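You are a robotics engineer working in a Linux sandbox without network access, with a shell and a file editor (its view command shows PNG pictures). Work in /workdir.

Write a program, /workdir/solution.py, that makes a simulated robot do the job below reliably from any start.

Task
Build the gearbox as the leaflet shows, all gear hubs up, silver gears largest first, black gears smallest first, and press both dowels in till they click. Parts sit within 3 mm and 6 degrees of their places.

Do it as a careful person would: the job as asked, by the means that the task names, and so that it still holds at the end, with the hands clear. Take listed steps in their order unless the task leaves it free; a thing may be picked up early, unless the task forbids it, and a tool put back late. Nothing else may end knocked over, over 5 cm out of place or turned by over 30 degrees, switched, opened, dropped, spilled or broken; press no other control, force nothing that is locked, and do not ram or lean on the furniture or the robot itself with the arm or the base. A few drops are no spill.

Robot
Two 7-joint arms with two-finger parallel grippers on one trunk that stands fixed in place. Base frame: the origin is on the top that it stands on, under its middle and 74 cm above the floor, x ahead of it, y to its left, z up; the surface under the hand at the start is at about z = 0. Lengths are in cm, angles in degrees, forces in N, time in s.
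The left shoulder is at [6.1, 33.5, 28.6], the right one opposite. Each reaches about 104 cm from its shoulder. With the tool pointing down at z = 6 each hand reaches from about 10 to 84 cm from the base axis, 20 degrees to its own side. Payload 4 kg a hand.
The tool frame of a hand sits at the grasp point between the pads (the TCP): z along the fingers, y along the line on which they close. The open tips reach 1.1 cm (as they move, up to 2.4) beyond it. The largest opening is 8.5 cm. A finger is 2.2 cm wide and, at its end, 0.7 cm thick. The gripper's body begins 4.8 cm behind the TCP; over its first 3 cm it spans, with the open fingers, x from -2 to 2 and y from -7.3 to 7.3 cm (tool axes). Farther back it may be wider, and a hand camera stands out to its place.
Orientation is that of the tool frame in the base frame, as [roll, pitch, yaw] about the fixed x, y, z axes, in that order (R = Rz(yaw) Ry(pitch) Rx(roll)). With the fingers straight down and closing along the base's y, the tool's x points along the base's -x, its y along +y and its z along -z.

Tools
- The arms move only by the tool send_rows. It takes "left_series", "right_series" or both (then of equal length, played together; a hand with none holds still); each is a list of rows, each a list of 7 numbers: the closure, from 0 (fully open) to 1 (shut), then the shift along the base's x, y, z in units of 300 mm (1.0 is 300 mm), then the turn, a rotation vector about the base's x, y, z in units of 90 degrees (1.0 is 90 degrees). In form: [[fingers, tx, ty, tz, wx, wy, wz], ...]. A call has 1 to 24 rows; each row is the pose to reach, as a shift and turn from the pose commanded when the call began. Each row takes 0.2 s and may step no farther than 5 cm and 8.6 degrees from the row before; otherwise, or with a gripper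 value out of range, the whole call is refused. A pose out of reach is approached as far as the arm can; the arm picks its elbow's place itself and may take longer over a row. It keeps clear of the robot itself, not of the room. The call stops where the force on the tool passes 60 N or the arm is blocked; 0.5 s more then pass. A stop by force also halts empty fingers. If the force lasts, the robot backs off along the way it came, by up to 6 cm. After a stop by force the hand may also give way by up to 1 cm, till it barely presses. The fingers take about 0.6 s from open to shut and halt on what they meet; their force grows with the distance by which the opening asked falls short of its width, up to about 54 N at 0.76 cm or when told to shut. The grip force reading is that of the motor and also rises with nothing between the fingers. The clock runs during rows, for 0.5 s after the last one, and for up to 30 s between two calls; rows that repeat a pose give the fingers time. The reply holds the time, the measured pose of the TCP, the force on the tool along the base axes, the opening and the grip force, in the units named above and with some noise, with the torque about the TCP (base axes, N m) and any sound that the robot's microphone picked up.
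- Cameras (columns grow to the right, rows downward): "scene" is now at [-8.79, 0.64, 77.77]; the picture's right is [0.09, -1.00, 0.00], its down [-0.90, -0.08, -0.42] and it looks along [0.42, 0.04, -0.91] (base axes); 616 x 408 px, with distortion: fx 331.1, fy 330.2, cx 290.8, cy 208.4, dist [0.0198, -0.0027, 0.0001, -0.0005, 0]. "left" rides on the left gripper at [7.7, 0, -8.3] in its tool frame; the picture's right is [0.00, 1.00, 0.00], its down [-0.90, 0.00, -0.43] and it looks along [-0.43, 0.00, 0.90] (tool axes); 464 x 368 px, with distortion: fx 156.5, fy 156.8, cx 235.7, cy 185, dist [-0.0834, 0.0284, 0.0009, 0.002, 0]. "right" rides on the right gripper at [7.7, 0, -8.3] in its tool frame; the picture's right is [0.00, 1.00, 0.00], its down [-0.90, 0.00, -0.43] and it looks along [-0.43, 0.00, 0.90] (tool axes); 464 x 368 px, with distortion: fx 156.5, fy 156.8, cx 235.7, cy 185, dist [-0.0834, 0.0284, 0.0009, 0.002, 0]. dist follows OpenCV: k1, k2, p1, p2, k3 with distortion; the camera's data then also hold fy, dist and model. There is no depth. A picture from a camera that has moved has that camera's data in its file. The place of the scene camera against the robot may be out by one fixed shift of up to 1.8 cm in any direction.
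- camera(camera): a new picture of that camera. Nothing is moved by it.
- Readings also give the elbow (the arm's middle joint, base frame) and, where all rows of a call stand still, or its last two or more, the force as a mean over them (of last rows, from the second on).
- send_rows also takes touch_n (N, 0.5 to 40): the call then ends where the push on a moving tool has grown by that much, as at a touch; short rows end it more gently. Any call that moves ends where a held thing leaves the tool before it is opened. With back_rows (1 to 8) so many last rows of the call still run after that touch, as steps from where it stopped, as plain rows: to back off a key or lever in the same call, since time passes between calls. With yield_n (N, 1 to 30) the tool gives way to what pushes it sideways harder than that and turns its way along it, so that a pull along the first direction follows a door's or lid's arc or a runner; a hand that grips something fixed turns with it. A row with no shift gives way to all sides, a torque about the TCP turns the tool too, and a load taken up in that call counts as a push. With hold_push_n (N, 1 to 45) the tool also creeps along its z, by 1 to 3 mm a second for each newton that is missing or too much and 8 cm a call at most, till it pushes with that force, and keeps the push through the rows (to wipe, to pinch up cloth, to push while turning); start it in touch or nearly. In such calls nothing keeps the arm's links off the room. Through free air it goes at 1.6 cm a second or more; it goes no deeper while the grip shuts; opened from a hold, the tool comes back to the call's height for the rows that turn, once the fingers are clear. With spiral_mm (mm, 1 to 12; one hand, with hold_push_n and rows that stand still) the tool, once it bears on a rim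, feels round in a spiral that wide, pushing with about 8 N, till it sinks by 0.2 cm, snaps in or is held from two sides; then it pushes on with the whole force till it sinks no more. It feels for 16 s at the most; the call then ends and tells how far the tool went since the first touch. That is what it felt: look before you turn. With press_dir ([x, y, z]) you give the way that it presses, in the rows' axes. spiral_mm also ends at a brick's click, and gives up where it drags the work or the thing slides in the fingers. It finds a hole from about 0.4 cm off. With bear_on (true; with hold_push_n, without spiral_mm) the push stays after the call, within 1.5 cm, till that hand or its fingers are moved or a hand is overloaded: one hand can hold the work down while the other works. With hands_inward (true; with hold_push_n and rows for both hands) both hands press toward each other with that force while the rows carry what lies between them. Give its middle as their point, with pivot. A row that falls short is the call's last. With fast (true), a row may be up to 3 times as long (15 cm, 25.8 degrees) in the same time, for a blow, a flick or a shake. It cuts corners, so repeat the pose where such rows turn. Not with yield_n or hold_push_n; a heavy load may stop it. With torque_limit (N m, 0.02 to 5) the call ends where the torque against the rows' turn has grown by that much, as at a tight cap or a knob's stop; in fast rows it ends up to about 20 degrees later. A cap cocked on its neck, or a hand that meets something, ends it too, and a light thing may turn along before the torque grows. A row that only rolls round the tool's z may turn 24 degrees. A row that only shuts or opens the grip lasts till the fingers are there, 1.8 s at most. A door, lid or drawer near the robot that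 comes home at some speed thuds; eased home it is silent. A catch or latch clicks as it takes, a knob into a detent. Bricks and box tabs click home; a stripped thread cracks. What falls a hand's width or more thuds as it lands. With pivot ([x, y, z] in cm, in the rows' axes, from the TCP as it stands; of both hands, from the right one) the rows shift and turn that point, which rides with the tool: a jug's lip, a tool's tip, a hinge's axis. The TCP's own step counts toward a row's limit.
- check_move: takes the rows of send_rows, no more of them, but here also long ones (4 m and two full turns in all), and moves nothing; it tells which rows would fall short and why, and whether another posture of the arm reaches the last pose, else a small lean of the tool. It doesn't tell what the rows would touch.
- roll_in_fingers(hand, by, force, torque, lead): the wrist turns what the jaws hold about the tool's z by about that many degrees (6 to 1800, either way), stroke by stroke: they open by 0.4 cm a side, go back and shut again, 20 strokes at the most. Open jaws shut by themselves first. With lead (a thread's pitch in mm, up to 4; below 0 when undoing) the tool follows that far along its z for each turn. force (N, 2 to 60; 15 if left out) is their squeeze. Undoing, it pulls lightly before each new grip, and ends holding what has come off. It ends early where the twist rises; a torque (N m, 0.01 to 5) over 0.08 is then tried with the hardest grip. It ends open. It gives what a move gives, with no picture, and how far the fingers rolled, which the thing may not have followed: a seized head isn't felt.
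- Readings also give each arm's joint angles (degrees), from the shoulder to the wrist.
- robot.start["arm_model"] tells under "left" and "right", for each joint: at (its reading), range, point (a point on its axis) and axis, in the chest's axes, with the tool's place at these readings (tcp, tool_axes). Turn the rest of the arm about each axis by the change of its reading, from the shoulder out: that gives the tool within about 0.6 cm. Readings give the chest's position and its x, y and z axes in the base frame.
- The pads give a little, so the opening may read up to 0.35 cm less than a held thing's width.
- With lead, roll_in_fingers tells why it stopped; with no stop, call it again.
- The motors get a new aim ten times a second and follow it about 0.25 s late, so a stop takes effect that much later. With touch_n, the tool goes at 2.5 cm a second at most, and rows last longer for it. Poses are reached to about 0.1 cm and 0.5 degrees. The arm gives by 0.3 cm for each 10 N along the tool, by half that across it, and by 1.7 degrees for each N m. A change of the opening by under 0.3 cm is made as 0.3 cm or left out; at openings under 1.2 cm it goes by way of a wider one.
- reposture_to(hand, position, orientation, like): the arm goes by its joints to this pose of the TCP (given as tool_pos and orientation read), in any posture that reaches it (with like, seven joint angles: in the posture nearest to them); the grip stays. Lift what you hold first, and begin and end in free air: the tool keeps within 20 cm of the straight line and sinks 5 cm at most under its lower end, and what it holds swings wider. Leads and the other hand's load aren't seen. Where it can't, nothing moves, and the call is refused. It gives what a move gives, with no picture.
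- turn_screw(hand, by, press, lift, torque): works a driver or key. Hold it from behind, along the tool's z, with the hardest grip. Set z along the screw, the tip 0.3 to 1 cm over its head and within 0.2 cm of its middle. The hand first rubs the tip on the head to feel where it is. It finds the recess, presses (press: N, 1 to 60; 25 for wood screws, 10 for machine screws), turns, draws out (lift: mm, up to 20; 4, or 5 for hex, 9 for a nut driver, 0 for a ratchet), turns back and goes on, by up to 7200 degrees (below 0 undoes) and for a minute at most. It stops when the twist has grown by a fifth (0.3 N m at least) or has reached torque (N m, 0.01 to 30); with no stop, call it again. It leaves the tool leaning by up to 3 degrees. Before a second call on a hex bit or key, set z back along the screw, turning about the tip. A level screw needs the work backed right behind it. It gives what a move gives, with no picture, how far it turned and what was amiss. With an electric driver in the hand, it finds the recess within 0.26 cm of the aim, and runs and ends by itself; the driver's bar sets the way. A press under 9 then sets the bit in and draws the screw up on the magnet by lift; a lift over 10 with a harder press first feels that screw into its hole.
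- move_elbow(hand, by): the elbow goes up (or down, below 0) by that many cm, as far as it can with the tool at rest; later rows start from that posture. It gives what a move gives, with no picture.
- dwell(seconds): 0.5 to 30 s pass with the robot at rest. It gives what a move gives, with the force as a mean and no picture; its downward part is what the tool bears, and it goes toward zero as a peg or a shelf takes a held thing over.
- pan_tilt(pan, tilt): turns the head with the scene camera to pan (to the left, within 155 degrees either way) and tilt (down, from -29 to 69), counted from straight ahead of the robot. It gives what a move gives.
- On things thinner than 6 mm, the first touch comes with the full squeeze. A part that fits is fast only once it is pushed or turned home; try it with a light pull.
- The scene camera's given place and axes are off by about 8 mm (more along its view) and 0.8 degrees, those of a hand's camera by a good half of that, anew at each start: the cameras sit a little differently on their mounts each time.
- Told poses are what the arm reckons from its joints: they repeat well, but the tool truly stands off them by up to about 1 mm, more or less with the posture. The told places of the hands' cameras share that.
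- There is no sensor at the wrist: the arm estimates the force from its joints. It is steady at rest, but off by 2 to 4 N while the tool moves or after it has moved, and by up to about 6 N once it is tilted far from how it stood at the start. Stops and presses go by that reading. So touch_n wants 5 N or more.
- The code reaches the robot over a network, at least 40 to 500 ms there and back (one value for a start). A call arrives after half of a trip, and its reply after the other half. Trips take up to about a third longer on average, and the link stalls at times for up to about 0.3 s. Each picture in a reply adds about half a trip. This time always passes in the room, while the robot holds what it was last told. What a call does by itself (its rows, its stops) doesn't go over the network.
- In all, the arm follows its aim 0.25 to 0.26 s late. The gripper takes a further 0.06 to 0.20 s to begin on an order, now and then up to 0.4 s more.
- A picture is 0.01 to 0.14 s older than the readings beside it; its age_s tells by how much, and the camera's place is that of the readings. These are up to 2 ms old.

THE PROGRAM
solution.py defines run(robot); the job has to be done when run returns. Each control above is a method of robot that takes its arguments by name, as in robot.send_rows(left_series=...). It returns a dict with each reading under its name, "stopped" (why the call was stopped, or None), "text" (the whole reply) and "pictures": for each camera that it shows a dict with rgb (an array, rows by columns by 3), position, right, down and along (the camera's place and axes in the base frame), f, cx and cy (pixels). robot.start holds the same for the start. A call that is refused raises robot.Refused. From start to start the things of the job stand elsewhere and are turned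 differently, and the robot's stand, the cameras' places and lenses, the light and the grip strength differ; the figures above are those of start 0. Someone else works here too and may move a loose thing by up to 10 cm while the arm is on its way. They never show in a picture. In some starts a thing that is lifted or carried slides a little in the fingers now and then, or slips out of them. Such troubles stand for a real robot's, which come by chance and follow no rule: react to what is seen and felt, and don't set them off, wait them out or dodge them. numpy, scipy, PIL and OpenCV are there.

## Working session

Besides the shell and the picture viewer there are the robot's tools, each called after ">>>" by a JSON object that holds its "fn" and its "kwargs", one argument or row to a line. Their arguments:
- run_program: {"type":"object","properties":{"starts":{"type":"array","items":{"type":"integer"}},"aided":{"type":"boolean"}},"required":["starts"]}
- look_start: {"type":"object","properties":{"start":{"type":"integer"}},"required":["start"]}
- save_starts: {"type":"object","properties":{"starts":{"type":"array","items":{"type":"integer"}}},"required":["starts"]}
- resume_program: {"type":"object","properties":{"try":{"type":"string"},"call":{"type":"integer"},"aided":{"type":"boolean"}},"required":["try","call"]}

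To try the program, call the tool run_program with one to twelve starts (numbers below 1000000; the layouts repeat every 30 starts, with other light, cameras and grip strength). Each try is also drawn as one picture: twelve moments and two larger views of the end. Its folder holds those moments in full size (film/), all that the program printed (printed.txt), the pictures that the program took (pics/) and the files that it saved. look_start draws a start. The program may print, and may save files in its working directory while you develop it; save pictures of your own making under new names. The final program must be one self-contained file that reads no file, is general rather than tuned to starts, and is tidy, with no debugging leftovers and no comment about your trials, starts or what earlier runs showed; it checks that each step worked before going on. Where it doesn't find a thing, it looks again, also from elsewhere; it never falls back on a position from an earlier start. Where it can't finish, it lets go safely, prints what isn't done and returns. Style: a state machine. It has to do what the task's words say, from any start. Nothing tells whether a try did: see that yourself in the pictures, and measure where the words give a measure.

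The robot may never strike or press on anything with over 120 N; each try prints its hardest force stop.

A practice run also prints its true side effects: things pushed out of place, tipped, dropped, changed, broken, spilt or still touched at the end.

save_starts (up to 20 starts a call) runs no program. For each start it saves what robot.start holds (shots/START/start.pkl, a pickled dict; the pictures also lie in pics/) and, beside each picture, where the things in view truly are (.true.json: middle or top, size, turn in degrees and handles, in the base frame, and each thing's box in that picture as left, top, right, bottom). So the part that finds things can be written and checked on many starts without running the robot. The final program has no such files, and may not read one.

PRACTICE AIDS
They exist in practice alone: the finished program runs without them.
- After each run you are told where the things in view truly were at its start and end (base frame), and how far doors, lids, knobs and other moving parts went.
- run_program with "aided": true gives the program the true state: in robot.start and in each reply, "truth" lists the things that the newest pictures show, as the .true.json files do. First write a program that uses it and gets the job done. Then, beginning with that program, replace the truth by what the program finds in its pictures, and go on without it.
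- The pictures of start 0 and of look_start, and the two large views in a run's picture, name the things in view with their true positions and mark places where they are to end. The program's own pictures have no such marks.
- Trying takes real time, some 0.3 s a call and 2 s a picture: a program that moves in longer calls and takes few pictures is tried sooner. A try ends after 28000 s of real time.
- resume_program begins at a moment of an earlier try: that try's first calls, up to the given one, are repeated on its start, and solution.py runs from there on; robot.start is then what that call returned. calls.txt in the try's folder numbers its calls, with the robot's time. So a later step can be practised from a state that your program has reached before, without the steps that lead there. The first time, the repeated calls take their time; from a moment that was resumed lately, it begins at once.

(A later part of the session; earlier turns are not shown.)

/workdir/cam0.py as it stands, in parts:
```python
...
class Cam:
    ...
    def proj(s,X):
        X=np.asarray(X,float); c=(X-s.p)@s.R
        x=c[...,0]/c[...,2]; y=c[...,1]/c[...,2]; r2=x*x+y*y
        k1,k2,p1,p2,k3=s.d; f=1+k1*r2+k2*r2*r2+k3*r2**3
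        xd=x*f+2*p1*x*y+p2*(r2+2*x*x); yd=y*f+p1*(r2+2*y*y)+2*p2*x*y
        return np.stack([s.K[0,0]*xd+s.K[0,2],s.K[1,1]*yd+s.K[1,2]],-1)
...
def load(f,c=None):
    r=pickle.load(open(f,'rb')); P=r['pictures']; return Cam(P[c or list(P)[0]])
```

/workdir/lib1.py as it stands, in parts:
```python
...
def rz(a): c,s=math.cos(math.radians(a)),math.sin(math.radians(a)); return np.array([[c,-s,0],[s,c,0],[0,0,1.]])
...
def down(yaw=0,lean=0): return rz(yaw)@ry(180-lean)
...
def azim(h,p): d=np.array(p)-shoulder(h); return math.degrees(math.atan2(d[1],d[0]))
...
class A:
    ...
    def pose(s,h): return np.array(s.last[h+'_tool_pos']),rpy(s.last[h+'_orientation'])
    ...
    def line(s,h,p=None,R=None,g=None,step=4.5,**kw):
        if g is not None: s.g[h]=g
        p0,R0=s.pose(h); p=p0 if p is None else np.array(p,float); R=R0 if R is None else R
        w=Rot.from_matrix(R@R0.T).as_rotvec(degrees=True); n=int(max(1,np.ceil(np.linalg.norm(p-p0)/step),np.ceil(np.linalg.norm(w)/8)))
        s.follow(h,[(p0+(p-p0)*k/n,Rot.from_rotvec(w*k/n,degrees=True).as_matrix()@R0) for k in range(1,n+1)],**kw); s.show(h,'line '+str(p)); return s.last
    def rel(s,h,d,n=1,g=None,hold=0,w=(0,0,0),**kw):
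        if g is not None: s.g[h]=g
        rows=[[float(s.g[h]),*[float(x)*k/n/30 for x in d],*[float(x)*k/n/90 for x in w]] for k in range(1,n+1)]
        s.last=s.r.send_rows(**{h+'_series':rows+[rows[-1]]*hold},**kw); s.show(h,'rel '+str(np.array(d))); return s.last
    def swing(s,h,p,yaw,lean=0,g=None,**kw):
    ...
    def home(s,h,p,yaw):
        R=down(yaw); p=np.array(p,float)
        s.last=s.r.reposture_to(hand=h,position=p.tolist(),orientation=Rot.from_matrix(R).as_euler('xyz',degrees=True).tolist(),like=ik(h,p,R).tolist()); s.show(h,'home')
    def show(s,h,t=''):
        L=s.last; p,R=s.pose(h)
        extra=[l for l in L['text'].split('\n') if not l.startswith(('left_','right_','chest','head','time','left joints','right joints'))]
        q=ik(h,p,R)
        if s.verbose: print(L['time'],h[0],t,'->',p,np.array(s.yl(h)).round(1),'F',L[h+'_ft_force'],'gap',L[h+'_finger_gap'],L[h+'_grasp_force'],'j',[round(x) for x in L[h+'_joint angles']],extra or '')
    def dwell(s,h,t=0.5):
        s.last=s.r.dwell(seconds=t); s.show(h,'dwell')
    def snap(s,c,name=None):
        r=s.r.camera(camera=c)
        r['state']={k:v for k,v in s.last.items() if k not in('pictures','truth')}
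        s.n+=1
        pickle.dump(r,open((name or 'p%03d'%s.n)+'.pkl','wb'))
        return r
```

View /workdir/v/a.png

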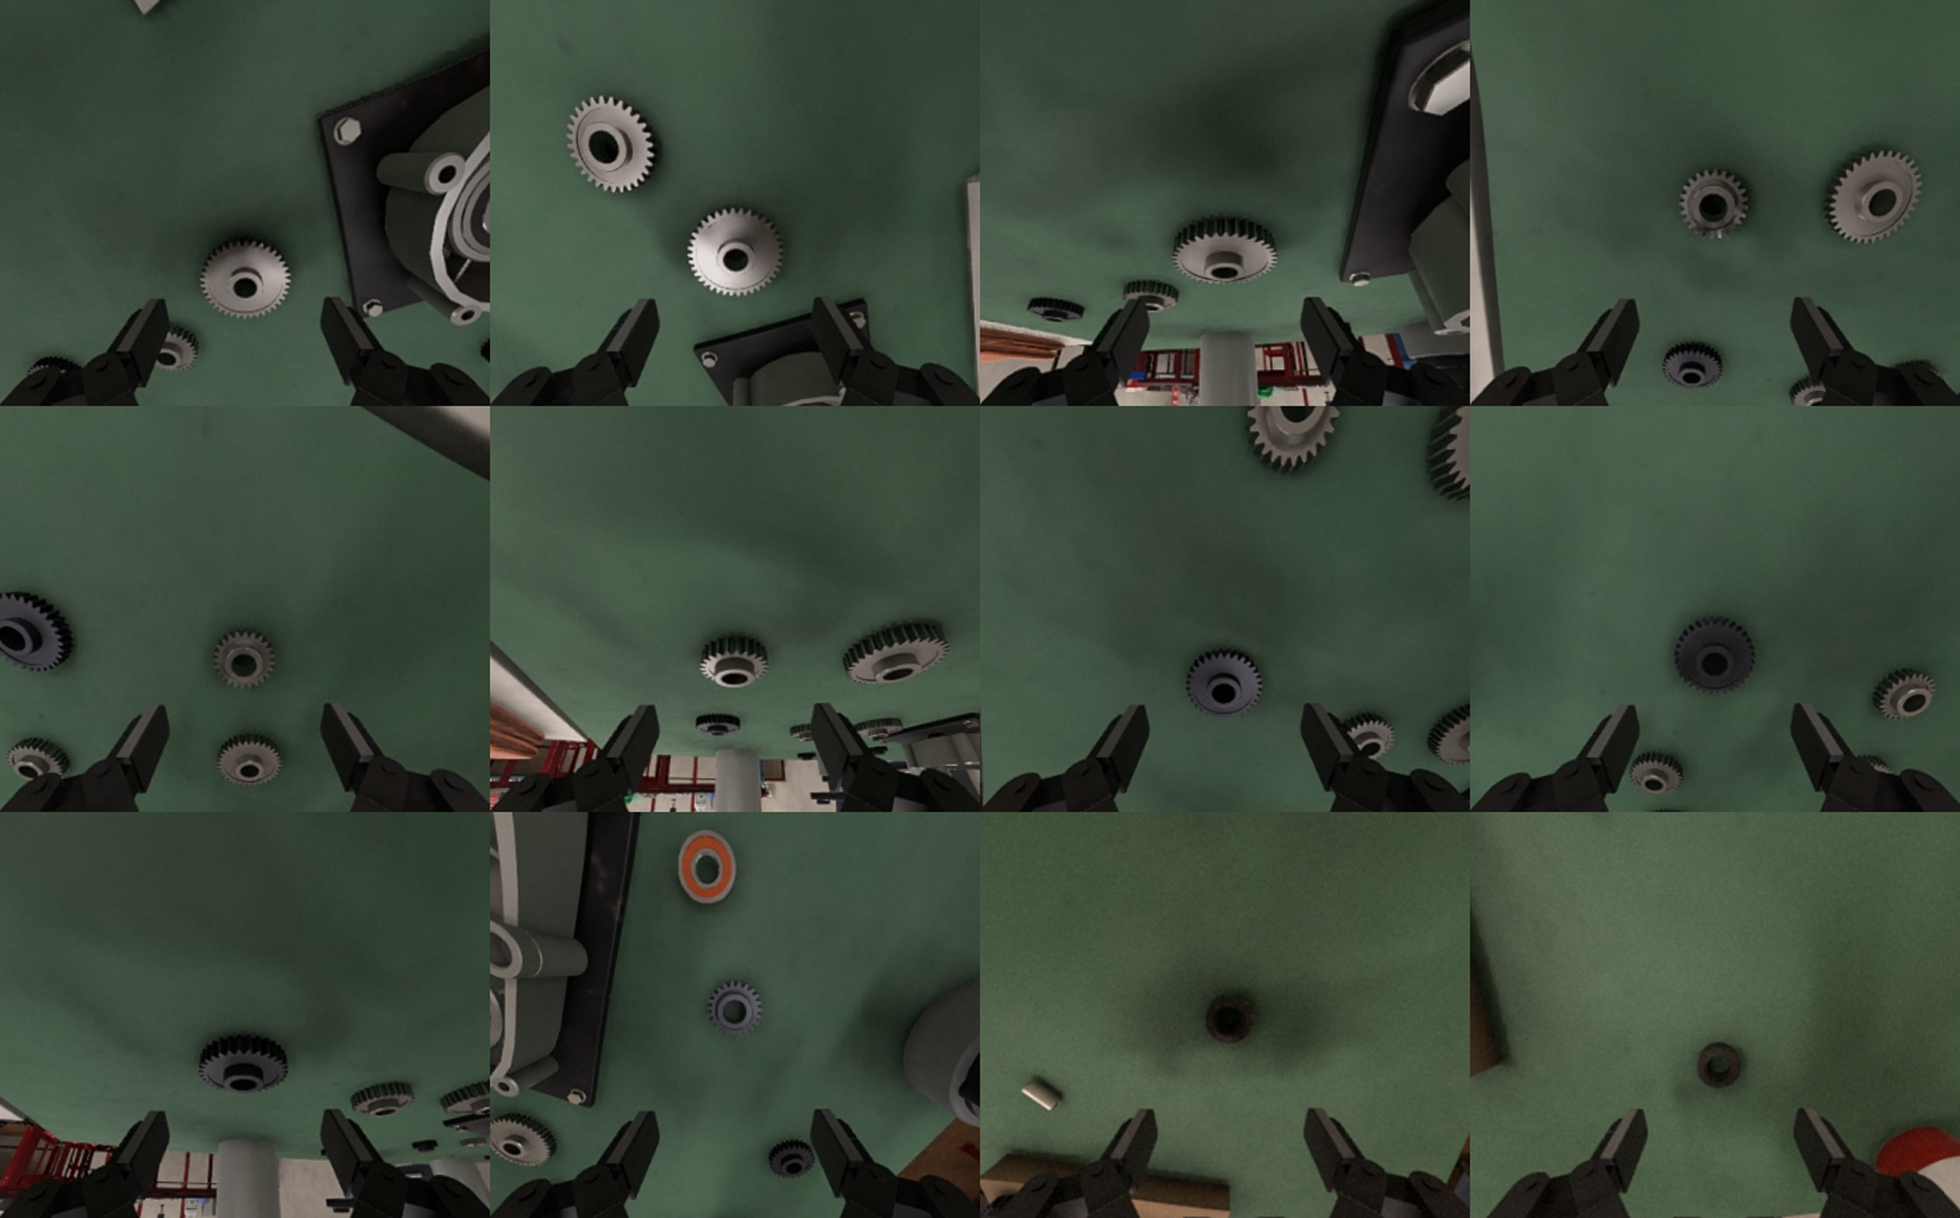

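```bash
cd /workdir; python3 -c "
from cam0 import *
ims=[load(f'runs/007_start0/{n}.pkl').rgb[:300,:,::-1] for n in 'sh0 sh2 sh3 sh4 pi0 do0 do1 m0 m1'.split()]
im=np.vstack([np.hstack(ims[i:i+3]) for i in (0,3,6)])
cv2.imwrite('v/a.png',cv2.resize((255*(im/255)**.75).astype(np.uint8),None,fx=1.4,fy=1.4,interpolation=cv2.INTER_CUBIC))
"; grep -m1 "stopped in" runs/007_start0/printed.txt
```

```text
106.6 l line [38.5 33.   0.8] -> [38.46 33.    1.09] [-179.7    0.1] F [-2.7, 0.9, 2.5] gap 8.53 0.5 j [-6, 37, -8, 129, 19, 15, -19] ["stopped in row 24 (left hand): the force on the tool changed by as much as was asked; the commanded pose now lies on the row's line, as far along as the tool got"]
```

View /workdir/v/a.png

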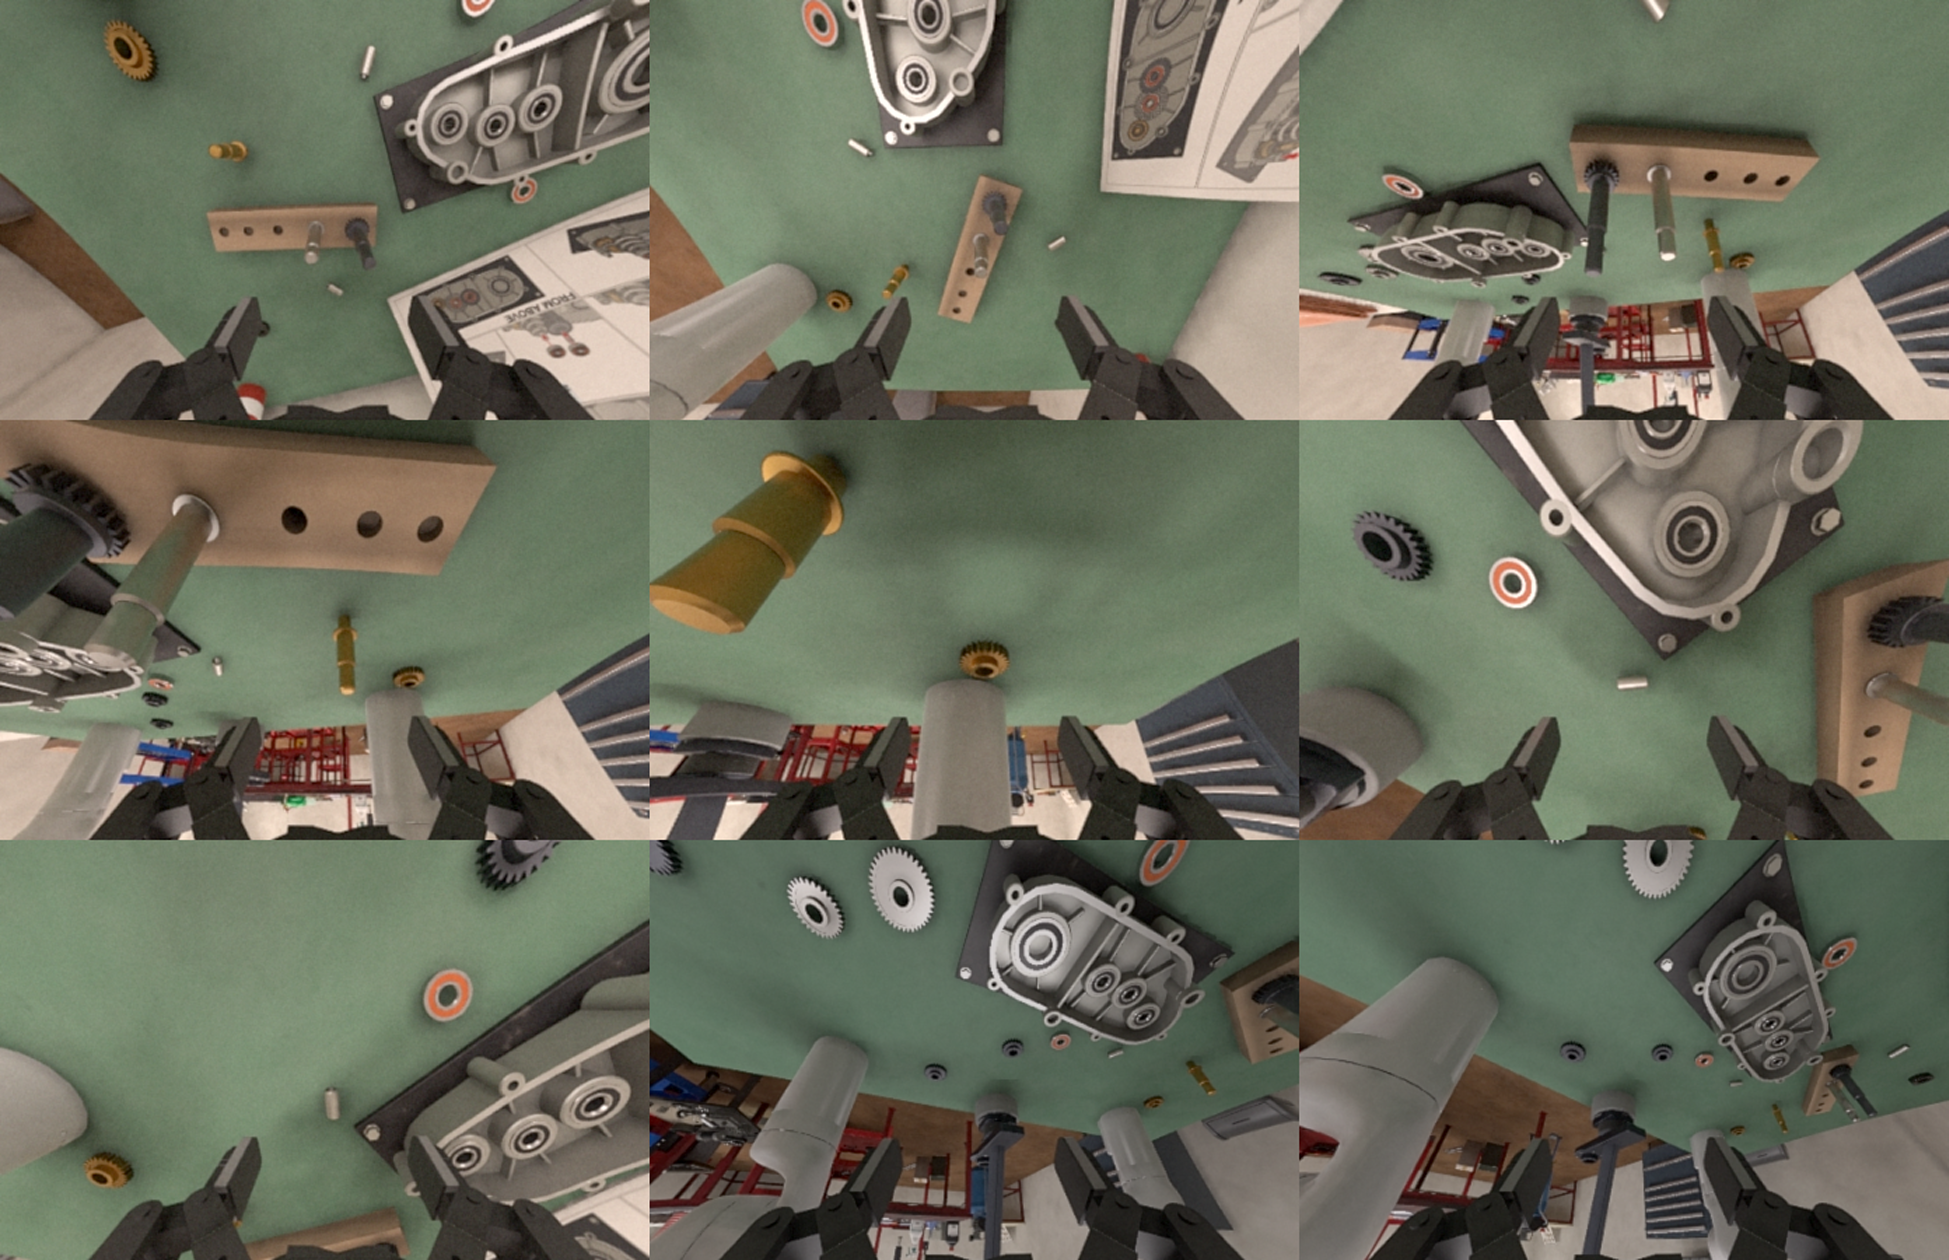

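```bash
cd /workdir; cat >> cam0.py <<'E'
import copy
from scipy.spatial.transform import Rotation as Rot
D0={'left':np.array([0.099,-0.058,0.175,-0.009,0.128,0.579]),'right':np.array([-0.166,-0.069,-0.219,-0.237,-0.299,0.324])}
def corr(c,d):
    k=copy.copy(c); k.p=c.p+c.R@d[:3]; k.R=c.R@Rot.from_rotvec(d[3:],degrees=True).as_matrix(); return k
def load0(f):
    r=pickle.load(open(f,'rb')); h=list(r['pictures'])[0]; return corr(Cam(r['pictures'][h]),D0[h])
def rect(k,O,ex,ey,xr,yr,s=60,grid=True):
    X,Y=np.meshgrid(np.arange(xr[0],xr[1],1/s),np.arange(yr[1],yr[0],-1/s))
    m=k.proj(np.array(O)+X[...,None]*ex+Y[...,None]*ey).astype(np.float32)
    im=cv2.remap(k.rgb[...,::-1],m[...,0],m[...,1],cv2.INTER_CUBIC); im=np.ascontiguousarray((255*(im/255)**.7).astype(np.uint8))
    if grid:
        for y in np.arange(np.ceil(yr[0]),yr[1],.5):
            r=int(round((yr[1]-y)*s)); cv2.line(im,(0,r),(14 if y%1==0 else 7,r),(0,255,255),1)
            if y%1==0: cv2.putText(im,'%d'%y,(15,r+4),0,.35,(0,255,255))
        for x in np.arange(np.ceil(xr[0]),xr[1],.5):
            r=int(round((x-xr[0])*s)); cv2.line(im,(r,0),(r,14 if x%1==0 else 7),(0,255,255),1)
    return im
def side(k,P,xr,yr,s=60):
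    d=np.r_[P[0]-k.p[0],P[1]-k.p[1],0]; d/=np.linalg.norm(d)
    return rect(k,[P[0],P[1],0],np.array([d[1],-d[0],0]),np.array([0,0,1.]),xr,yr,s)
def top(k,P,z,w,s=60): return rect(k,[P[0],P[1],z],np.array([1.,0,0]),np.array([0,1.,0]),(-w,w),(-w,w),s)
E
python3 -c "
from cam0 import *
L=lambda n:load0(f'runs/007_start0/{n}.pkl')
a=np.hstack([side(L('sh3'),[39.5,-19.3],(-2,2),(-1,14),70),side(L('sh3'),[37.9,-24],(-2,2),(-1,14),70),side(L('sh4'),[26.5,-29.1],(-2,2),(-1,14),70)])
b=np.vstack([np.hstack([top(L('gL1'),[32.8,23.9],1.6,2.5,70),top(L('gS1'),[42.2,47.6],1.6,2.5,70),top(L('bS0'),[18,4.7],1.6,2.5,70)]),
np.hstack([top(L('be0'),[22.3,-1.9],1,2.5,70),top(L('ra1'),[51.8,-39.9],1,2.5,70),top(L('do0'),[23.5,-12.8],.6,2.5,70)]),
np.hstack([side(L('gS3'),[42.2,47.6],(-2.5,2.5),(-2,3),70),side(L('pi0'),[14.5,-35.1],(-2.5,2.5),(-2,3),70),top(L('ra2'),[51.8,-39.9],1,2.5,70)])])
cv2.imwrite('v/a.png',np.hstack([a,b]))
"
```

```text
(no output)
```

View /workdir/v/a.png

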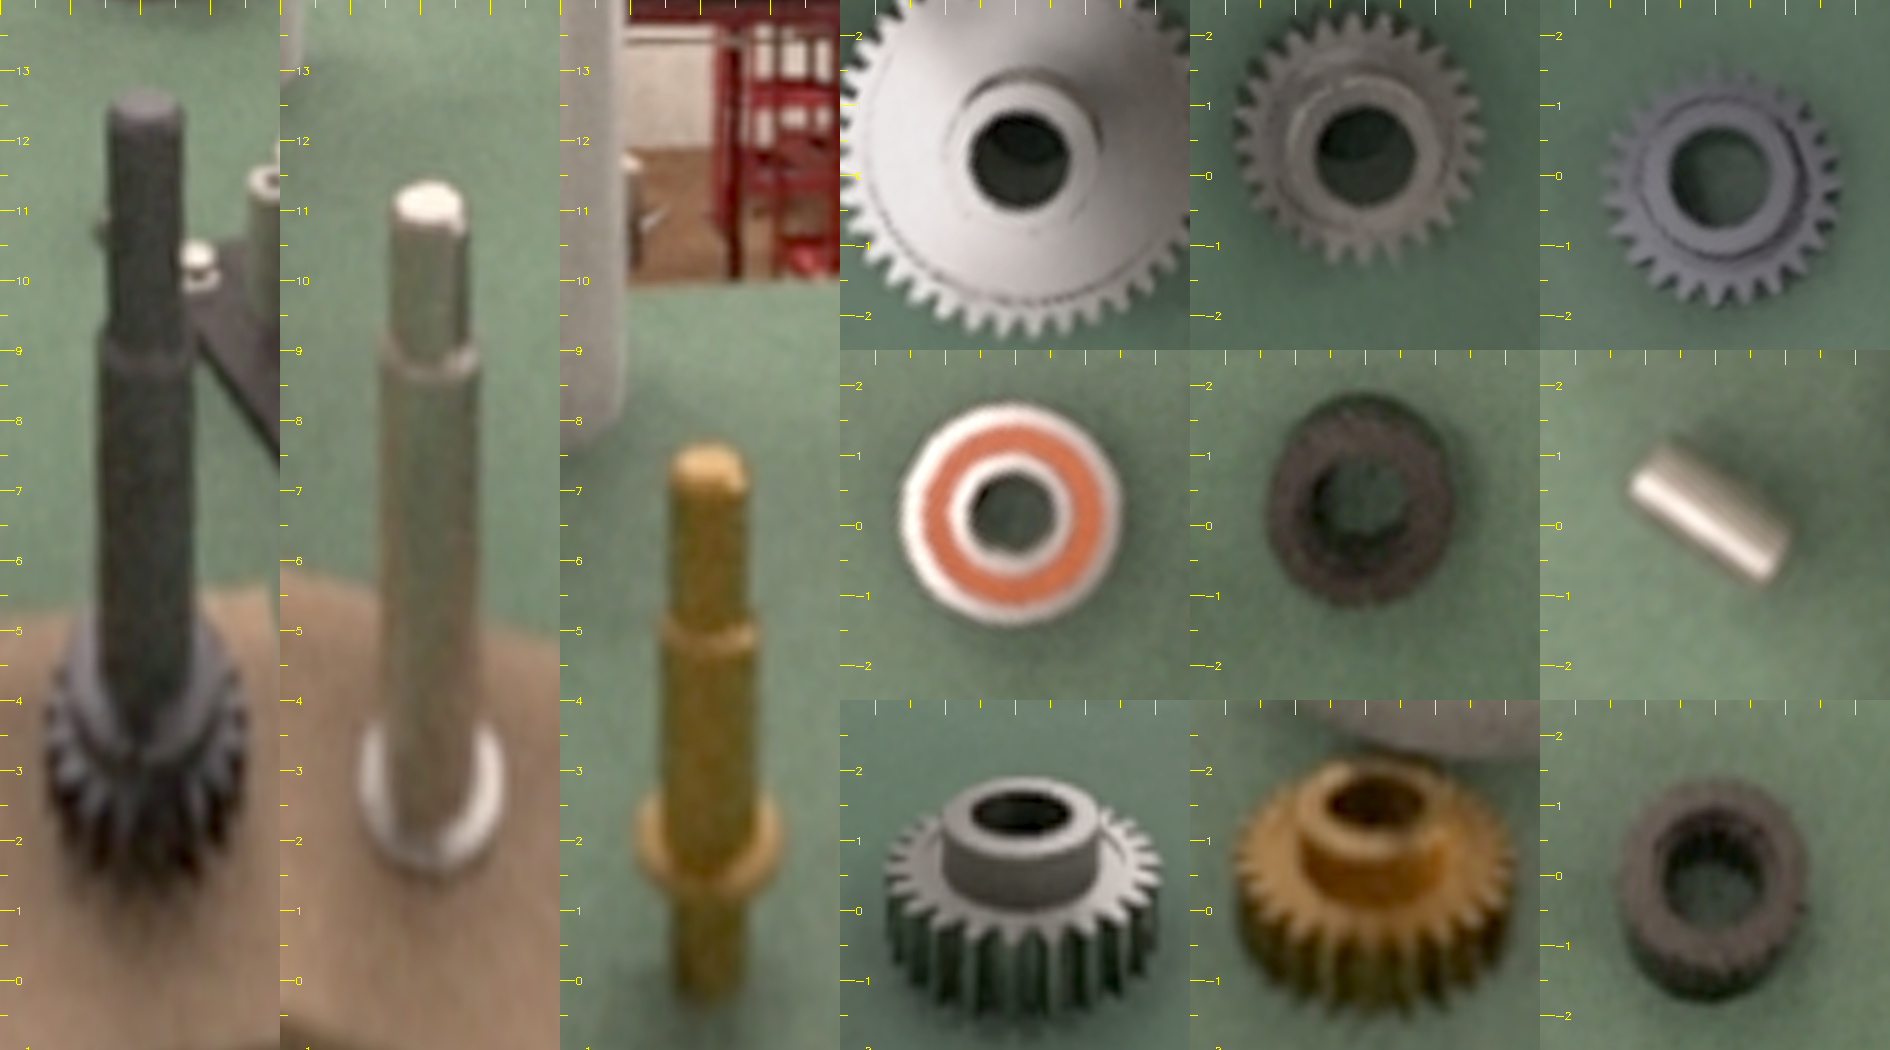

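```bash
cd /workdir; cat >> lib1.py <<'E'
def tip(g): return float(np.interp(g,[0,1.25,2.93,4.24,5.52,6.85,8.53],[2.45,2.47,2.40,2.26,2.03,1.73,1.12]))
def clos(g): return float(np.clip(1-g/8.53,0,1))
def where(a,name,near=None):
    r=a.r.camera(camera='scene'); T=r['truth']; T=T['things'] if isinstance(T,dict) else T
    L=[t for t in T if t['name']==name]
    print('   TRUTH',name,[(t['centre'],t['tilt']) for t in L]); return L
E
cat lib1.py > solution.py; cat >> solution.py <<'E'
def run(robot):
    a=A(robot)
    a.home('left',[30,60,32],-150); a.home('right',[30,-60,32],150)
    h='right'
    lay=np.array([33.494,-2.726,0]); main=lay+[0,4.2,0]; kick=lay+[-1.632,-4.46,0]; dA=lay+[-5.08,7.94,0]; dB=lay+[2.75,-5.29,0]
    a.swing(h,lay+[0,0,20],-90,g=0.9)
    for P,z in ((lay,4),(dB,6),(lay+[-5.3,0,0],5)):
        a.line(h,P+[0,0,10]); a.line(h,P+[0,0,z+3.3]); a.rel(h,[0,0,-1.5],15,touch_n=6); a.dwell(h); a.rel(h,[0,0,3])
    a.line(h,lay+[0,0,22])
    for name,P,ztip,bot,seat,yaw in (('short kick spindle',[26.5,-29.1],5.3,0,kick,-90),('silver layshaft',[37.9,-24.0],9.25,0.7,lay,-108),('black mainshaft',[39.5,-19.3],9.4,.7,main,-108)):
        P=np.r_[P,0]; z=ztip+2.47
        a.swing(h,P+[0,0,22],yaw,g=clos(3.5)); a.line(h,P+[0,0,z+4],down(yaw)); a.snap(h); a.line(h,P+[0,0,z],down(yaw),step=1); a.line(h,P+[0,0,z],down(yaw))
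        a.rel(h,[0,0,0],3,g=1); a.snap(h)
        L=a.pose(h)[0][2]-bot
        a.rel(h,[0,0,3],3); a.line(h,P+[0,0,L+14]); a.snap(h)
        a.swing(h,seat+[0,0,L+14],-90); a.line(h,seat+[0,0,L+4.6],down(-90)); a.line(h,seat+[0,0,L+4.6],down(-90)); a.snap(h)
        a.rel(h,[0,0,-3],20,touch_n=8); a.dwell(h); print('bottom z',a.pose(h)[0][2]-L); a.snap(h)
        a.rel(h,[0,0,0],2,g=clos(3)); a.line(h,seat+[0,0,22]); where(a,name)
    a.snap(h); a.swing(h,[30,-60,32],150)
E
```

```text
(no output)
```

>>> {"fn": "run_program", "kwargs": {
  "starts": [0],
  "aided": true
}}

```text
start 0: the program ran to its end; ended at 118 s after 81 calls; force stops 0; side effects: none; picture: runs/008_start0/film.png
truly, at the start (base frame, cm): black mainshaft middle [39.5, -19.3, 6.7], turned -108.0 degrees; silver layshaft middle [37.9, -24.0, 6.0], turned -108.0 degrees; short kick spindle middle [26.5, -29.1, 3.8], turned 76.0 degrees; largest silver gear middle [32.8, 23.9, 0.8], turned 77.0 degrees; large silver gear middle [45.9, 39.0, 0.8], turned 89.0 degrees; medium silver gear middle [28.7, 32.0, 0.8], turned 136.0 degrees; small silver gear middle [42.2, 47.6, 0.8], turned 39.0 degrees; small black gear middle [18.0, 4.7, 0.8], turned -166.0 degrees; medium black gear middle [7.5, 15.9, 0.8], turned 87.0 degrees; large black gear middle [28.6, 44.3, 0.8], turned 79.0 degrees; kick pinion middle [14.5, -35.1, 0.8], turned -96.0 degrees; kick ratchet middle [51.8, -39.9, 0.5], turned -113.0 degrees; sealed bearing middle [22.3, -1.9, 0.5], turned -7.0 degrees; sealed bearing middle [42.7, 2.6, 0.5], turned -165.0 degrees; hollow dowel middle [23.5, -12.8, 0.6], turned 56.0 degrees; hollow dowel middle [48.4, -25.2, 0.6], turned 124.0 degrees
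truly, at the end (base frame, cm): black mainshaft middle [33.5, 1.4, 8.3], turned -91.0 degrees; silver layshaft middle [33.5, -2.8, 7.6], turned -91.0 degrees; short kick spindle middle [22.7, -24.4, 0.9], turned 39.0 degrees; largest silver gear middle [32.8, 23.9, 0.8], turned 77.0 degrees; large silver gear middle [45.9, 39.0, 0.8], turned 89.0 degrees; medium silver gear middle [28.7, 32.0, 0.8], turned 136.0 degrees; small silver gear middle [42.2, 47.6, 0.8], turned 39.0 degrees; small black gear middle [18.0, 4.7, 0.8], turned -166.0 degrees; medium black gear middle [7.5, 15.9, 0.8], turned 87.0 degrees; large black gear middle [28.6, 44.3, 0.8], turned 79.0 degrees; kick pinion middle [14.5, -35.1, 0.8], turned -96.0 degrees; kick ratchet middle [51.8, -39.9, 0.5], turned -113.0 degrees; sealed bearing middle [22.3, -1.9, 0.5], turned -7.0 degrees; sealed bearing middle [42.7, 2.6, 0.5], turned -165.0 degrees; hollow dowel middle [23.5, -12.8, 0.6], turned 56.0 degrees; hollow dowel middle [48.4, -25.2, 0.6], turned 124.0 degrees
ap 2.95 0.1 j [6, 47, -70, 107, 50, 64, -5] 
90.0 r line [33.49 -2.73 22.  ] -> [33.45 -2.71 22.06] [-89.8   0.1] F [0.6, 0.0, 0.2] gap 2.95 0.0 j [2, 41, -77, 99, 42, 75, 2] 
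   TRUTH silver layshaft [([33.5, -2.8, 7.6], 0)]
91.9 r swing [ 39.5 -19.3  22. ] -108 0 -> [ 39.53 -19.3   21.94] [-107.8   -0.2] F [-0.8, 0.8, 1.1] gap 3.49 0.1 j [-31, 38, -83, 108, 40, 72, 7] 
93.1 r line [ 39.5  -19.3   15.87] -> [ 39.49 -19.37  15.84] [-108.2    0.2] F [-1.0, -0.1, 0.9] gap 3.49 0.1 j [-26, 42, -75, 113, 46, 64, 2] 
94.8 r line [ 39.5  -19.3   11.87] -> [ 39.46 -19.29  11.91] [-108.2    0.1] F [0.3, -1.1, 1.5] gap 3.49 0.2 j [-23, 45, -71, 117, 52, 58, -2] 
95.8 r line [ 39.5  -19.3   11.87] -> [ 39.57 -19.29  11.8 ] [-107.7   -0. ] F [1.0, -1.1, 1.9] gap 3.49 0.1 j [-23, 45, -71, 117, 52, 58, -2] 
97.3 r rel [0 0 0] -> [ 39.56 -19.29  11.8 ] [-107.7    0.1] F [0.3, -1.1, 2.1] gap 1.2 53.7 j [-23, 45, -71, 116, 52, 58, -2] 
98.6 r rel [0 0 3] -> [ 39.55 -19.28  14.88] [-107.8    0.1] F [0.0, -1.5, -2.0] gap 1.2 54.0 j [-25, 42, -74, 114, 47, 62, 1] 
100.0 r line [ 39.5 -19.3  25.1] -> [ 39.44 -19.28  25.12] [-107.7   -0. ] F [-0.6, 0.3, -1.1] gap 1.2 53.1 j [-32, 36, -86, 104, 37, 76, 10] 
102.1 r swing [33.49  1.47 25.1 ] -90 0 -> [33.56  1.49 25.03] [-90.   0.] F [-0.4, -2.8, -1.6] gap 1.2 54.0 j [9, 41, -76, 90, 41, 81, 2] 
103.5 r line [33.49  1.47 15.7 ] -> [33.41  1.47 15.76] [-90.    0.1] F [-2.0, -1.2, 1.4] gap 1.2 53.9 j [11, 47, -70, 99, 47, 69, -4] 
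104.5 r line [33.49  1.47 15.7 ] -> [33.56  1.47 15.65] [-90.1   0.1] F [-1.8, -1.5, -0.1] gap 1.2 53.9 j [11, 48, -70, 99, 47, 69, -4] 
109.0 r rel [ 0  0 -3] -> [33.54  1.46 13.4 ] [-90.1   0.1] F [-0.6, -2.7, 1.6] gap 1.2 53.3 j [12, 49, -67, 101, 49, 66, -5] ["stopped in row 19 (right hand): the force on the tool changed by as much as was asked; the commanded pose now lies on the row's line, as far along as the tool got"]
110.0 r dwell -> [33.54  1.46 13.4 ] [-90.1   0.1] F [-0.6, -2.7, 1.6] gap 1.2 53.5 j [12, 49, -67, 101, 49, 66, -5] 
bottom z 2.299999999999999
111.5 r rel [0 0 0] -> [33.54  1.46 13.4 ] [-90.1   0.1] F [-0.6, -2.2, 1.5] gap 3.0 0.1 j [12, 49, -67, 101, 49, 66, -5] 
112.7 r line [33.49  1.47 22.  ] -> [33.48  1.47 22.06] [-90.1  -0.4] F [0.6, -0.9, 1.1] gap 3.0 0.0 j [10, 42, -74, 94, 42, 76, 0] 
   TRUTH black mainshaft [([33.5, 1.4, 8.3], 0)]
117.7 r swing [ 30 -60  32] 150 0 -> [ 29.97 -60.09  31.97] [150.    0.2] F [0.4, -1.1, 0.2] gap 3.0 0.0 j [-100, 18, -67, 94, 17, 79, 0]
```

```bash
cd /workdir; sed 's/\["stopped in row \([0-9]*\).*/STOP \1/' runs/008_start0/printed.txt | cut -c1-170 | sed -n '6,7p;11,12p;16,17p;20,52p'; python3 -c "
from cam0 import *
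ims=[load(f'runs/008_start0/p{n:03d}.pkl').rgb[:300,:,::-1] for n in (1,2,3,6,7,8,9,10,16)]
im=np.vstack([np.hstack(ims[i:i+3]) for i in (0,3,6)])
cv2.imwrite('v/a.png',cv2.resize((255*(im/255)**.75).astype(np.uint8),None,fx=1.2,fy=1.2,interpolation=cv2.INTER_CUBIC))
"
```

```text
24.6 r rel [ 0.   0.  -1.5] -> [33.47 -2.69  6.61] [-90.3   0.1] F [0.7, -1.0, 2.1] gap 0.97 0.1 j [27, 38, -30, 112, 30, 38, 14] STOP 10
25.6 r dwell -> [33.48 -2.69  6.61] [-90.3   0.1] F [0.6, -1.1, 1.7] gap 0.97 0.1 j [27, 38, -30, 112, 30, 38, 14] 
31.4 r rel [ 0.   0.  -1.5] -> [36.28 -7.98  8.65] [-90.3   0.1] F [1.6, -2.0, 1.5] gap 0.97 0.2 j [17, 34, -32, 114, 28, 40, 23] STOP 11
32.5 r dwell -> [36.29 -7.98  8.65] [-90.3   0.1] F [1.7, -2.0, 1.0] gap 0.97 0.0 j [17, 34, -32, 114, 28, 40, 23] 
38.3 r rel [ 0.   0.  -1.5] -> [28.22 -2.69  7.63] [-90.3   0.1] F [0.7, -1.1, 1.2] gap 0.97 0.1 j [32, 34, -30, 117, 29, 36, 8] STOP 10
39.4 r dwell -> [28.23 -2.69  7.63] [-90.3   0.1] F [0.8, -0.8, 1.0] gap 0.97 0.2 j [32, 34, -30, 117, 29, 36, 8] 
44.3 r swing [ 26.5 -29.1  22. ] -90 0 -> [ 26.49 -29.09  21.99] [-89.8  -0.2] F [0.6, -1.0, 0.2] gap 3.56 0.1 j [-21, -8, -27, 130, -4, 56, 87] 
45.7 r line [ 26.5  -29.1   11.77] -> [ 26.5  -29.15  11.8 ] [-89.9   0.3] F [-0.8, -1.2, 1.7] gap 3.56 0.0 j [-15, 10, -29, 142, 10, 30, 68] 
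48.5 r line [ 26.5  -29.1    7.77] -> [ 26.71 -29.03   7.8 ] [-90.2  -0.2] F [-1.7, -1.5, -0.2] gap 3.56 0.1 j [-42, 52, -86, 145, 68, 57, -5] 
49.2 r line [ 26.5  -29.1    7.77] -> [ 26.68 -29.05   7.79] [-90.2  -0.1] F [-1.9, -1.6, -0.1] gap 3.56 0.0 j [-42, 52, -86, 145, 68, 57, -5] ['right hand out of reach, 
50.8 r rel [0 0 0] -> [ 26.68 -29.05   7.79] [-90.2  -0.1] F [-1.8, -1.6, -0.1] gap 0.0 37.5 j [-42, 52, -86, 145, 68, 57, -5] 
52.1 r rel [0 0 3] -> [ 26.62 -29.03  10.88] [-90.2  -0.1] F [0.0, -2.1, 0.2] gap 0.0 38.3 j [-47, 48, -93, 142, 59, 60, 2] 
53.5 r line [ 26.5  -29.1   21.79] -> [ 26.44 -29.09  21.74] [-90.1  -0.2] F [0.3, 0.0, -0.5] gap 0.0 38.3 j [-61, 44, -117, 130, 39, 77, 15] 
55.9 r swing [31.86 -7.19 21.79] -90 0 -> [31.95 -7.22 21.77] [-90.2   0.1] F [-0.1, -0.6, -0.6] gap 0.0 38.3 j [-7, 39, -83, 107, 41, 73, 1] 
57.3 r line [31.86 -7.19 12.39] -> [31.82 -7.18 12.41] [-90.1   0.2] F [-0.1, -0.2, -0.4] gap 0.0 38.2 j [-1, 45, -72, 116, 51, 60, -7] 
58.3 r line [31.86 -7.19 12.39] -> [31.92 -7.19 12.43] [-89.8  -0.2] F [0.3, -1.2, 0.5] gap 0.0 38.4 j [-1, 45, -72, 116, 52, 60, -6] 
63.0 r rel [ 0  0 -3] -> [31.88 -7.24  9.35] [-89.8  -0.2] F [-1.6, -0.6, 1.7] gap 0.0 37.5 j [1, 48, -69, 118, 56, 57, -10] 
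64.1 r dwell -> [31.89 -7.23  9.37] [-89.8  -0.2] F [-1.6, -0.5, 1.6] gap 0.0 38.3 j [1, 48, -69, 118, 56, 57, -10] 
bottom z 1.5799999999999992
65.6 r rel [0 0 0] -> [31.9  -7.23  9.37] [-89.8  -0.2] F [-1.6, -0.6, 1.7] gap 3.0 0.0 j [1, 48, -69, 118, 56, 57, -10] 
67.0 r line [31.86 -7.19 22.  ] -> [31.86 -7.13 22.04] [-89.8  -0.2] F [-0.1, -2.9, 1.3] gap 3.0 0.0 j [-8, 39, -84, 107, 41, 73, 2] 
   TRUTH short kick spindle [([22.7, -24.4, 0.9], 95)]
68.8 r swing [ 37.9 -24.   22. ] -108 0 -> [ 37.85 -24.08  21.96] [-107.8    0.1] F [0.1, 0.8, -0.9] gap 3.49 0.1 j [-42, 39, -90, 112, 41, 73, 10] 
70.0 r line [ 37.9  -24.    15.72] -> [ 37.9  -23.95  15.76] [-108.2   -0.1] F [-0.5, -1.0, -0.2] gap 3.49 0.1 j [-37, 43, -82, 119, 48, 64, 4] 
71.9 r line [ 37.9  -24.    11.72] -> [ 37.92 -24.    11.67] [-108.3   -0.1] F [-0.4, -1.1, 1.8] gap 3.49 0.1 j [-33, 45, -76, 122, 54, 58, 0] 
72.9 r line [ 37.9  -24.    11.72] -> [ 37.94 -24.    11.76] [-107.7    0.3] F [-1.0, -2.1, 0.2] gap 3.49 0.0 j [-33, 45, -76, 122, 54, 59, 0] 
74.5 r rel [0 0 0] -> [ 37.94 -24.01  11.76] [-107.7    0.3] F [-0.8, -2.1, 0.2] gap 1.2 53.7 j [-33, 45, -76, 122, 54, 59, 0] 
75.8 r rel [0 0 3] -> [ 37.94 -23.99  14.81] [-107.8    0.3] F [-0.5, -1.3, 0.9] gap 1.2 54.0 j [-36, 43, -80, 119, 50, 63, 3] 
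77.2 r line [ 37.9  -24.    25.06] -> [ 37.86 -24.03  25.04] [-107.7    0.3] F [-1.8, -2.4, -1.4] gap 1.2 53.7 j [-43, 36, -93, 109, 38, 77, 12] 
79.5 r swing [33.49 -2.73 25.06] -90 0 -> [33.46 -2.67 25.  ] [-90.1  -0.2] F [-1.2, -1.0, -0.9] gap 1.2 53.8 j [1, 39, -80, 96, 39, 79, 3] 
80.9 r line [33.49 -2.73 15.66] -> [33.53 -2.8  15.67] [-90.1  -0.1] F [0.2, -0.3, -0.3] gap 1.2 53.8 j [4, 46, -73, 105, 48, 67, -4] 
81.9 r line [33.49 -2.73 15.66] -> [33.55 -2.66 15.62] [-89.9   0.2] F [-1.6, 0.6, -0.8] gap 1.2 53.8 j [4, 46, -72, 105, 48, 67, -3] 
86.2 r rel [ 0  0 -3] -> [33.52 -2.69 13.39] [-89.8   0.2] F [0.3, -0.3, 1.5] gap 1.2 53.4 j [6, 47, -70, 107, 50, 64, -5] STOP 18
87.3 r dwell -> [33.52 -2.69 13.39] [-89.8   0.2] F [0.3, -0.3, 1.7] gap 1.2 54.1 j [6, 47, -70, 107, 50, 64, -5] 
bottom z 2.33
88.8 r rel [0 0 0] -> [33.52 -2.69 13.39] [-89.8   0.2] F [0.3, 0.1, 1.5] gap 2.95 0.1 j [6, 47, -70, 107, 50, 64, -5] 
90.0 r line [33.49 -2.73 22.  ] -> [33.45 -2.71 22.06] [-89.8   0.1] F [0.6, 0.0, 0.2] gap 2.95 0.0 j [2, 41, -77, 99, 42, 75, 2] 
   TRUTH silver layshaft [([33.5, -2.8, 7.6], 0)]
91.9 r swing [ 39.5 -19.3  22. ] -108 0 -> [ 39.53 -19.3   21.94] [-107.8   -0.2] F [-0.8, 0.8, 1.1] gap 3.49 0.1 j [-31, 38, -83, 108, 40, 72, 7] 
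```

View /workdir/v/a.png

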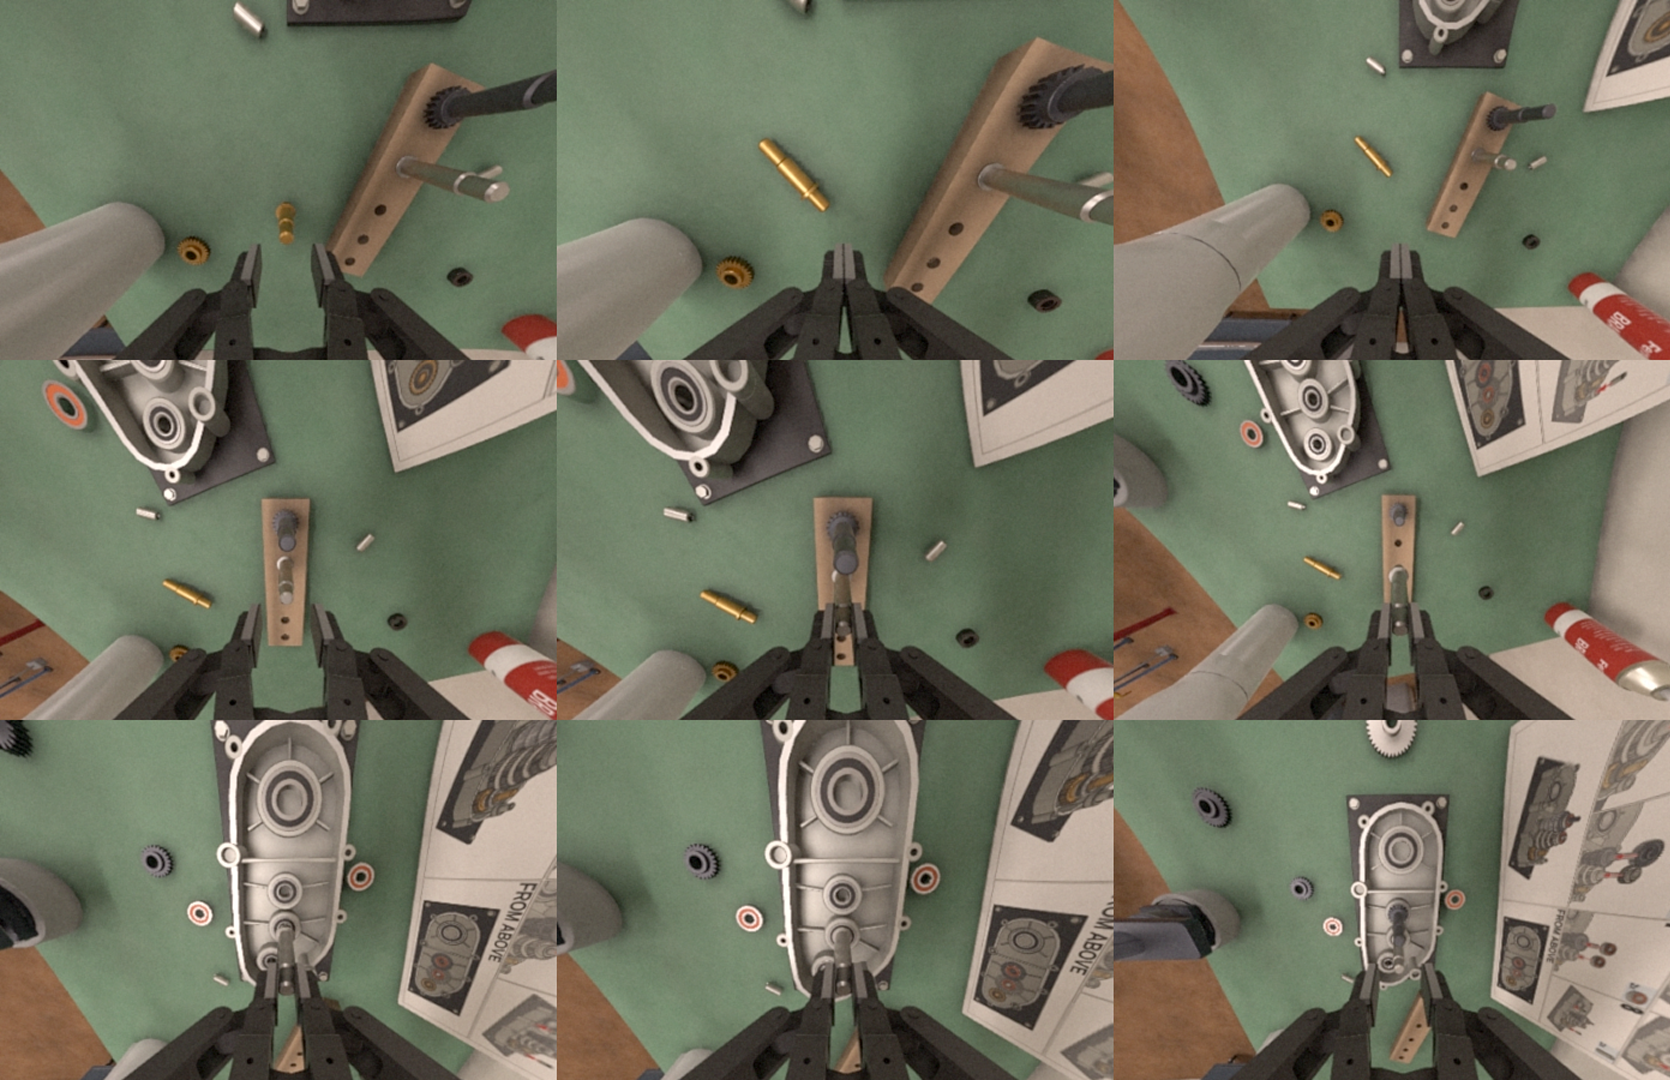

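```bash
cd /workdir; cat lib1.py > solution.py; cat >> solution.py <<'E'
def run(robot):
    a=A(robot)
    lay=np.array([33.494,-2.726,0]); main=lay+[0,4.2,0]; kick=lay+[-1.632,-4.46,0]; dA=lay+[-5.08,7.94,0]; dB=lay+[2.75,-5.29,0]
    h='left'
    for name,P,D,seat,topz,lvl,lean,offs in (('largest silver gear',[32.8,23.9],5.6,lay,12.8,4.4,0,[(0.4,0),(0.3,0),(0,0.25),(0,0)]),('small black gear',[18,4.7],3.3,main,14.2,6,0,[(0,0)]),('large silver gear',[45.9,39],4.9,lay,12.8,6,0,[(0,0)]),
           ('medium silver gear',[28.7,32],4.2,lay,12.8,7.6,20,[(0,0)]),('medium black gear',[7.5,15.9],4.0,main,14.2,7.6,30,[(0,0)]),('small silver gear',[42.2,47.6],3.5,lay,12.8,9.2,0,[(0,0)]),('large black gear',[28.6,44.3],4.7,main,14.2,9.2,12,[(0,0)]),
           ('sealed bearing',[22.3,-1.9],3.2,lay,12.8,10.8,0,[(0.3,0),(0,0.2),(0.1,0),(0,0)])):
        P=np.r_[P,0]; yaw=azim(h,P)+180
        if name.startswith(('largest','sealed','small bl')): yaw=90
        R=down(yaw,lean); s=math.sin(math.radians(lean))
        tipc=P+[0,0,0.12+1.1*s]+rz(yaw)[:,0]*(0.5 if lean>15 else 0.0)
        tcp=tipc-R[:,2]*tip(D)
        a.swing(h,tcp+[0,0,12],yaw,lean,g=clos(D+1.6)); a.last=robot.move_elbow(hand=h,by=20); a.show(h,'elbow')
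        a.line(h,tcp+[0,0,3],R,hold=3); a.snap(h); a.line(h,tcp,R,step=1,hold=3)
        a.rel(h,[0,0,0],3,g=1); a.snap(h)
        p,R=a.pose(h); inh=R.T@(P-p)
        a.rel(h,[0,0,3],3); a.line(h,a.pose(h)[0]+[0,0,14]); a.snap(h)
        R=down(90,lean); T=lambda q:q-R@inh
        a.swing(h,T(seat+[0,0,17]),90,lean)
        for o in offs:
            a.line(h,T(seat+[*o,topz+.4]),R,hold=4); a.snap(h)
            a.rel(h,[0,0,-1.2],8,touch_n=8); print('  offs',o,'bottom z',(a.pose(h)[0]+R@inh)[2])
            if a.last['stopped'] or o!=offs[-1]:
                a.line(h,T(seat+[*o,topz+.4]),R)
        dz=topz-.8-lvl+.3
        a.rel(h,[0,0,-dz],20,touch_n=8); print('bottom z',(a.pose(h)[0]+R@inh)[2]); a.snap(h)
        a.rel(h,[0,0,.1],3,g=clos(D+1.2)); a.snap(h); a.line(h,T(seat+[0,0,17]),R); a.snap(h); where(a,name)
    a.swing(h,[30,60,32],-150); a.snap('scene')
E
cat > log.sh <<'E'
sed 's/\["stopped in row \([0-9]*\)[^:]*: the force on the tool changed.*/TOUCH \1/' $1/printed.txt | cut -c1-${2:-200}
E
```

```text
(no output)
```

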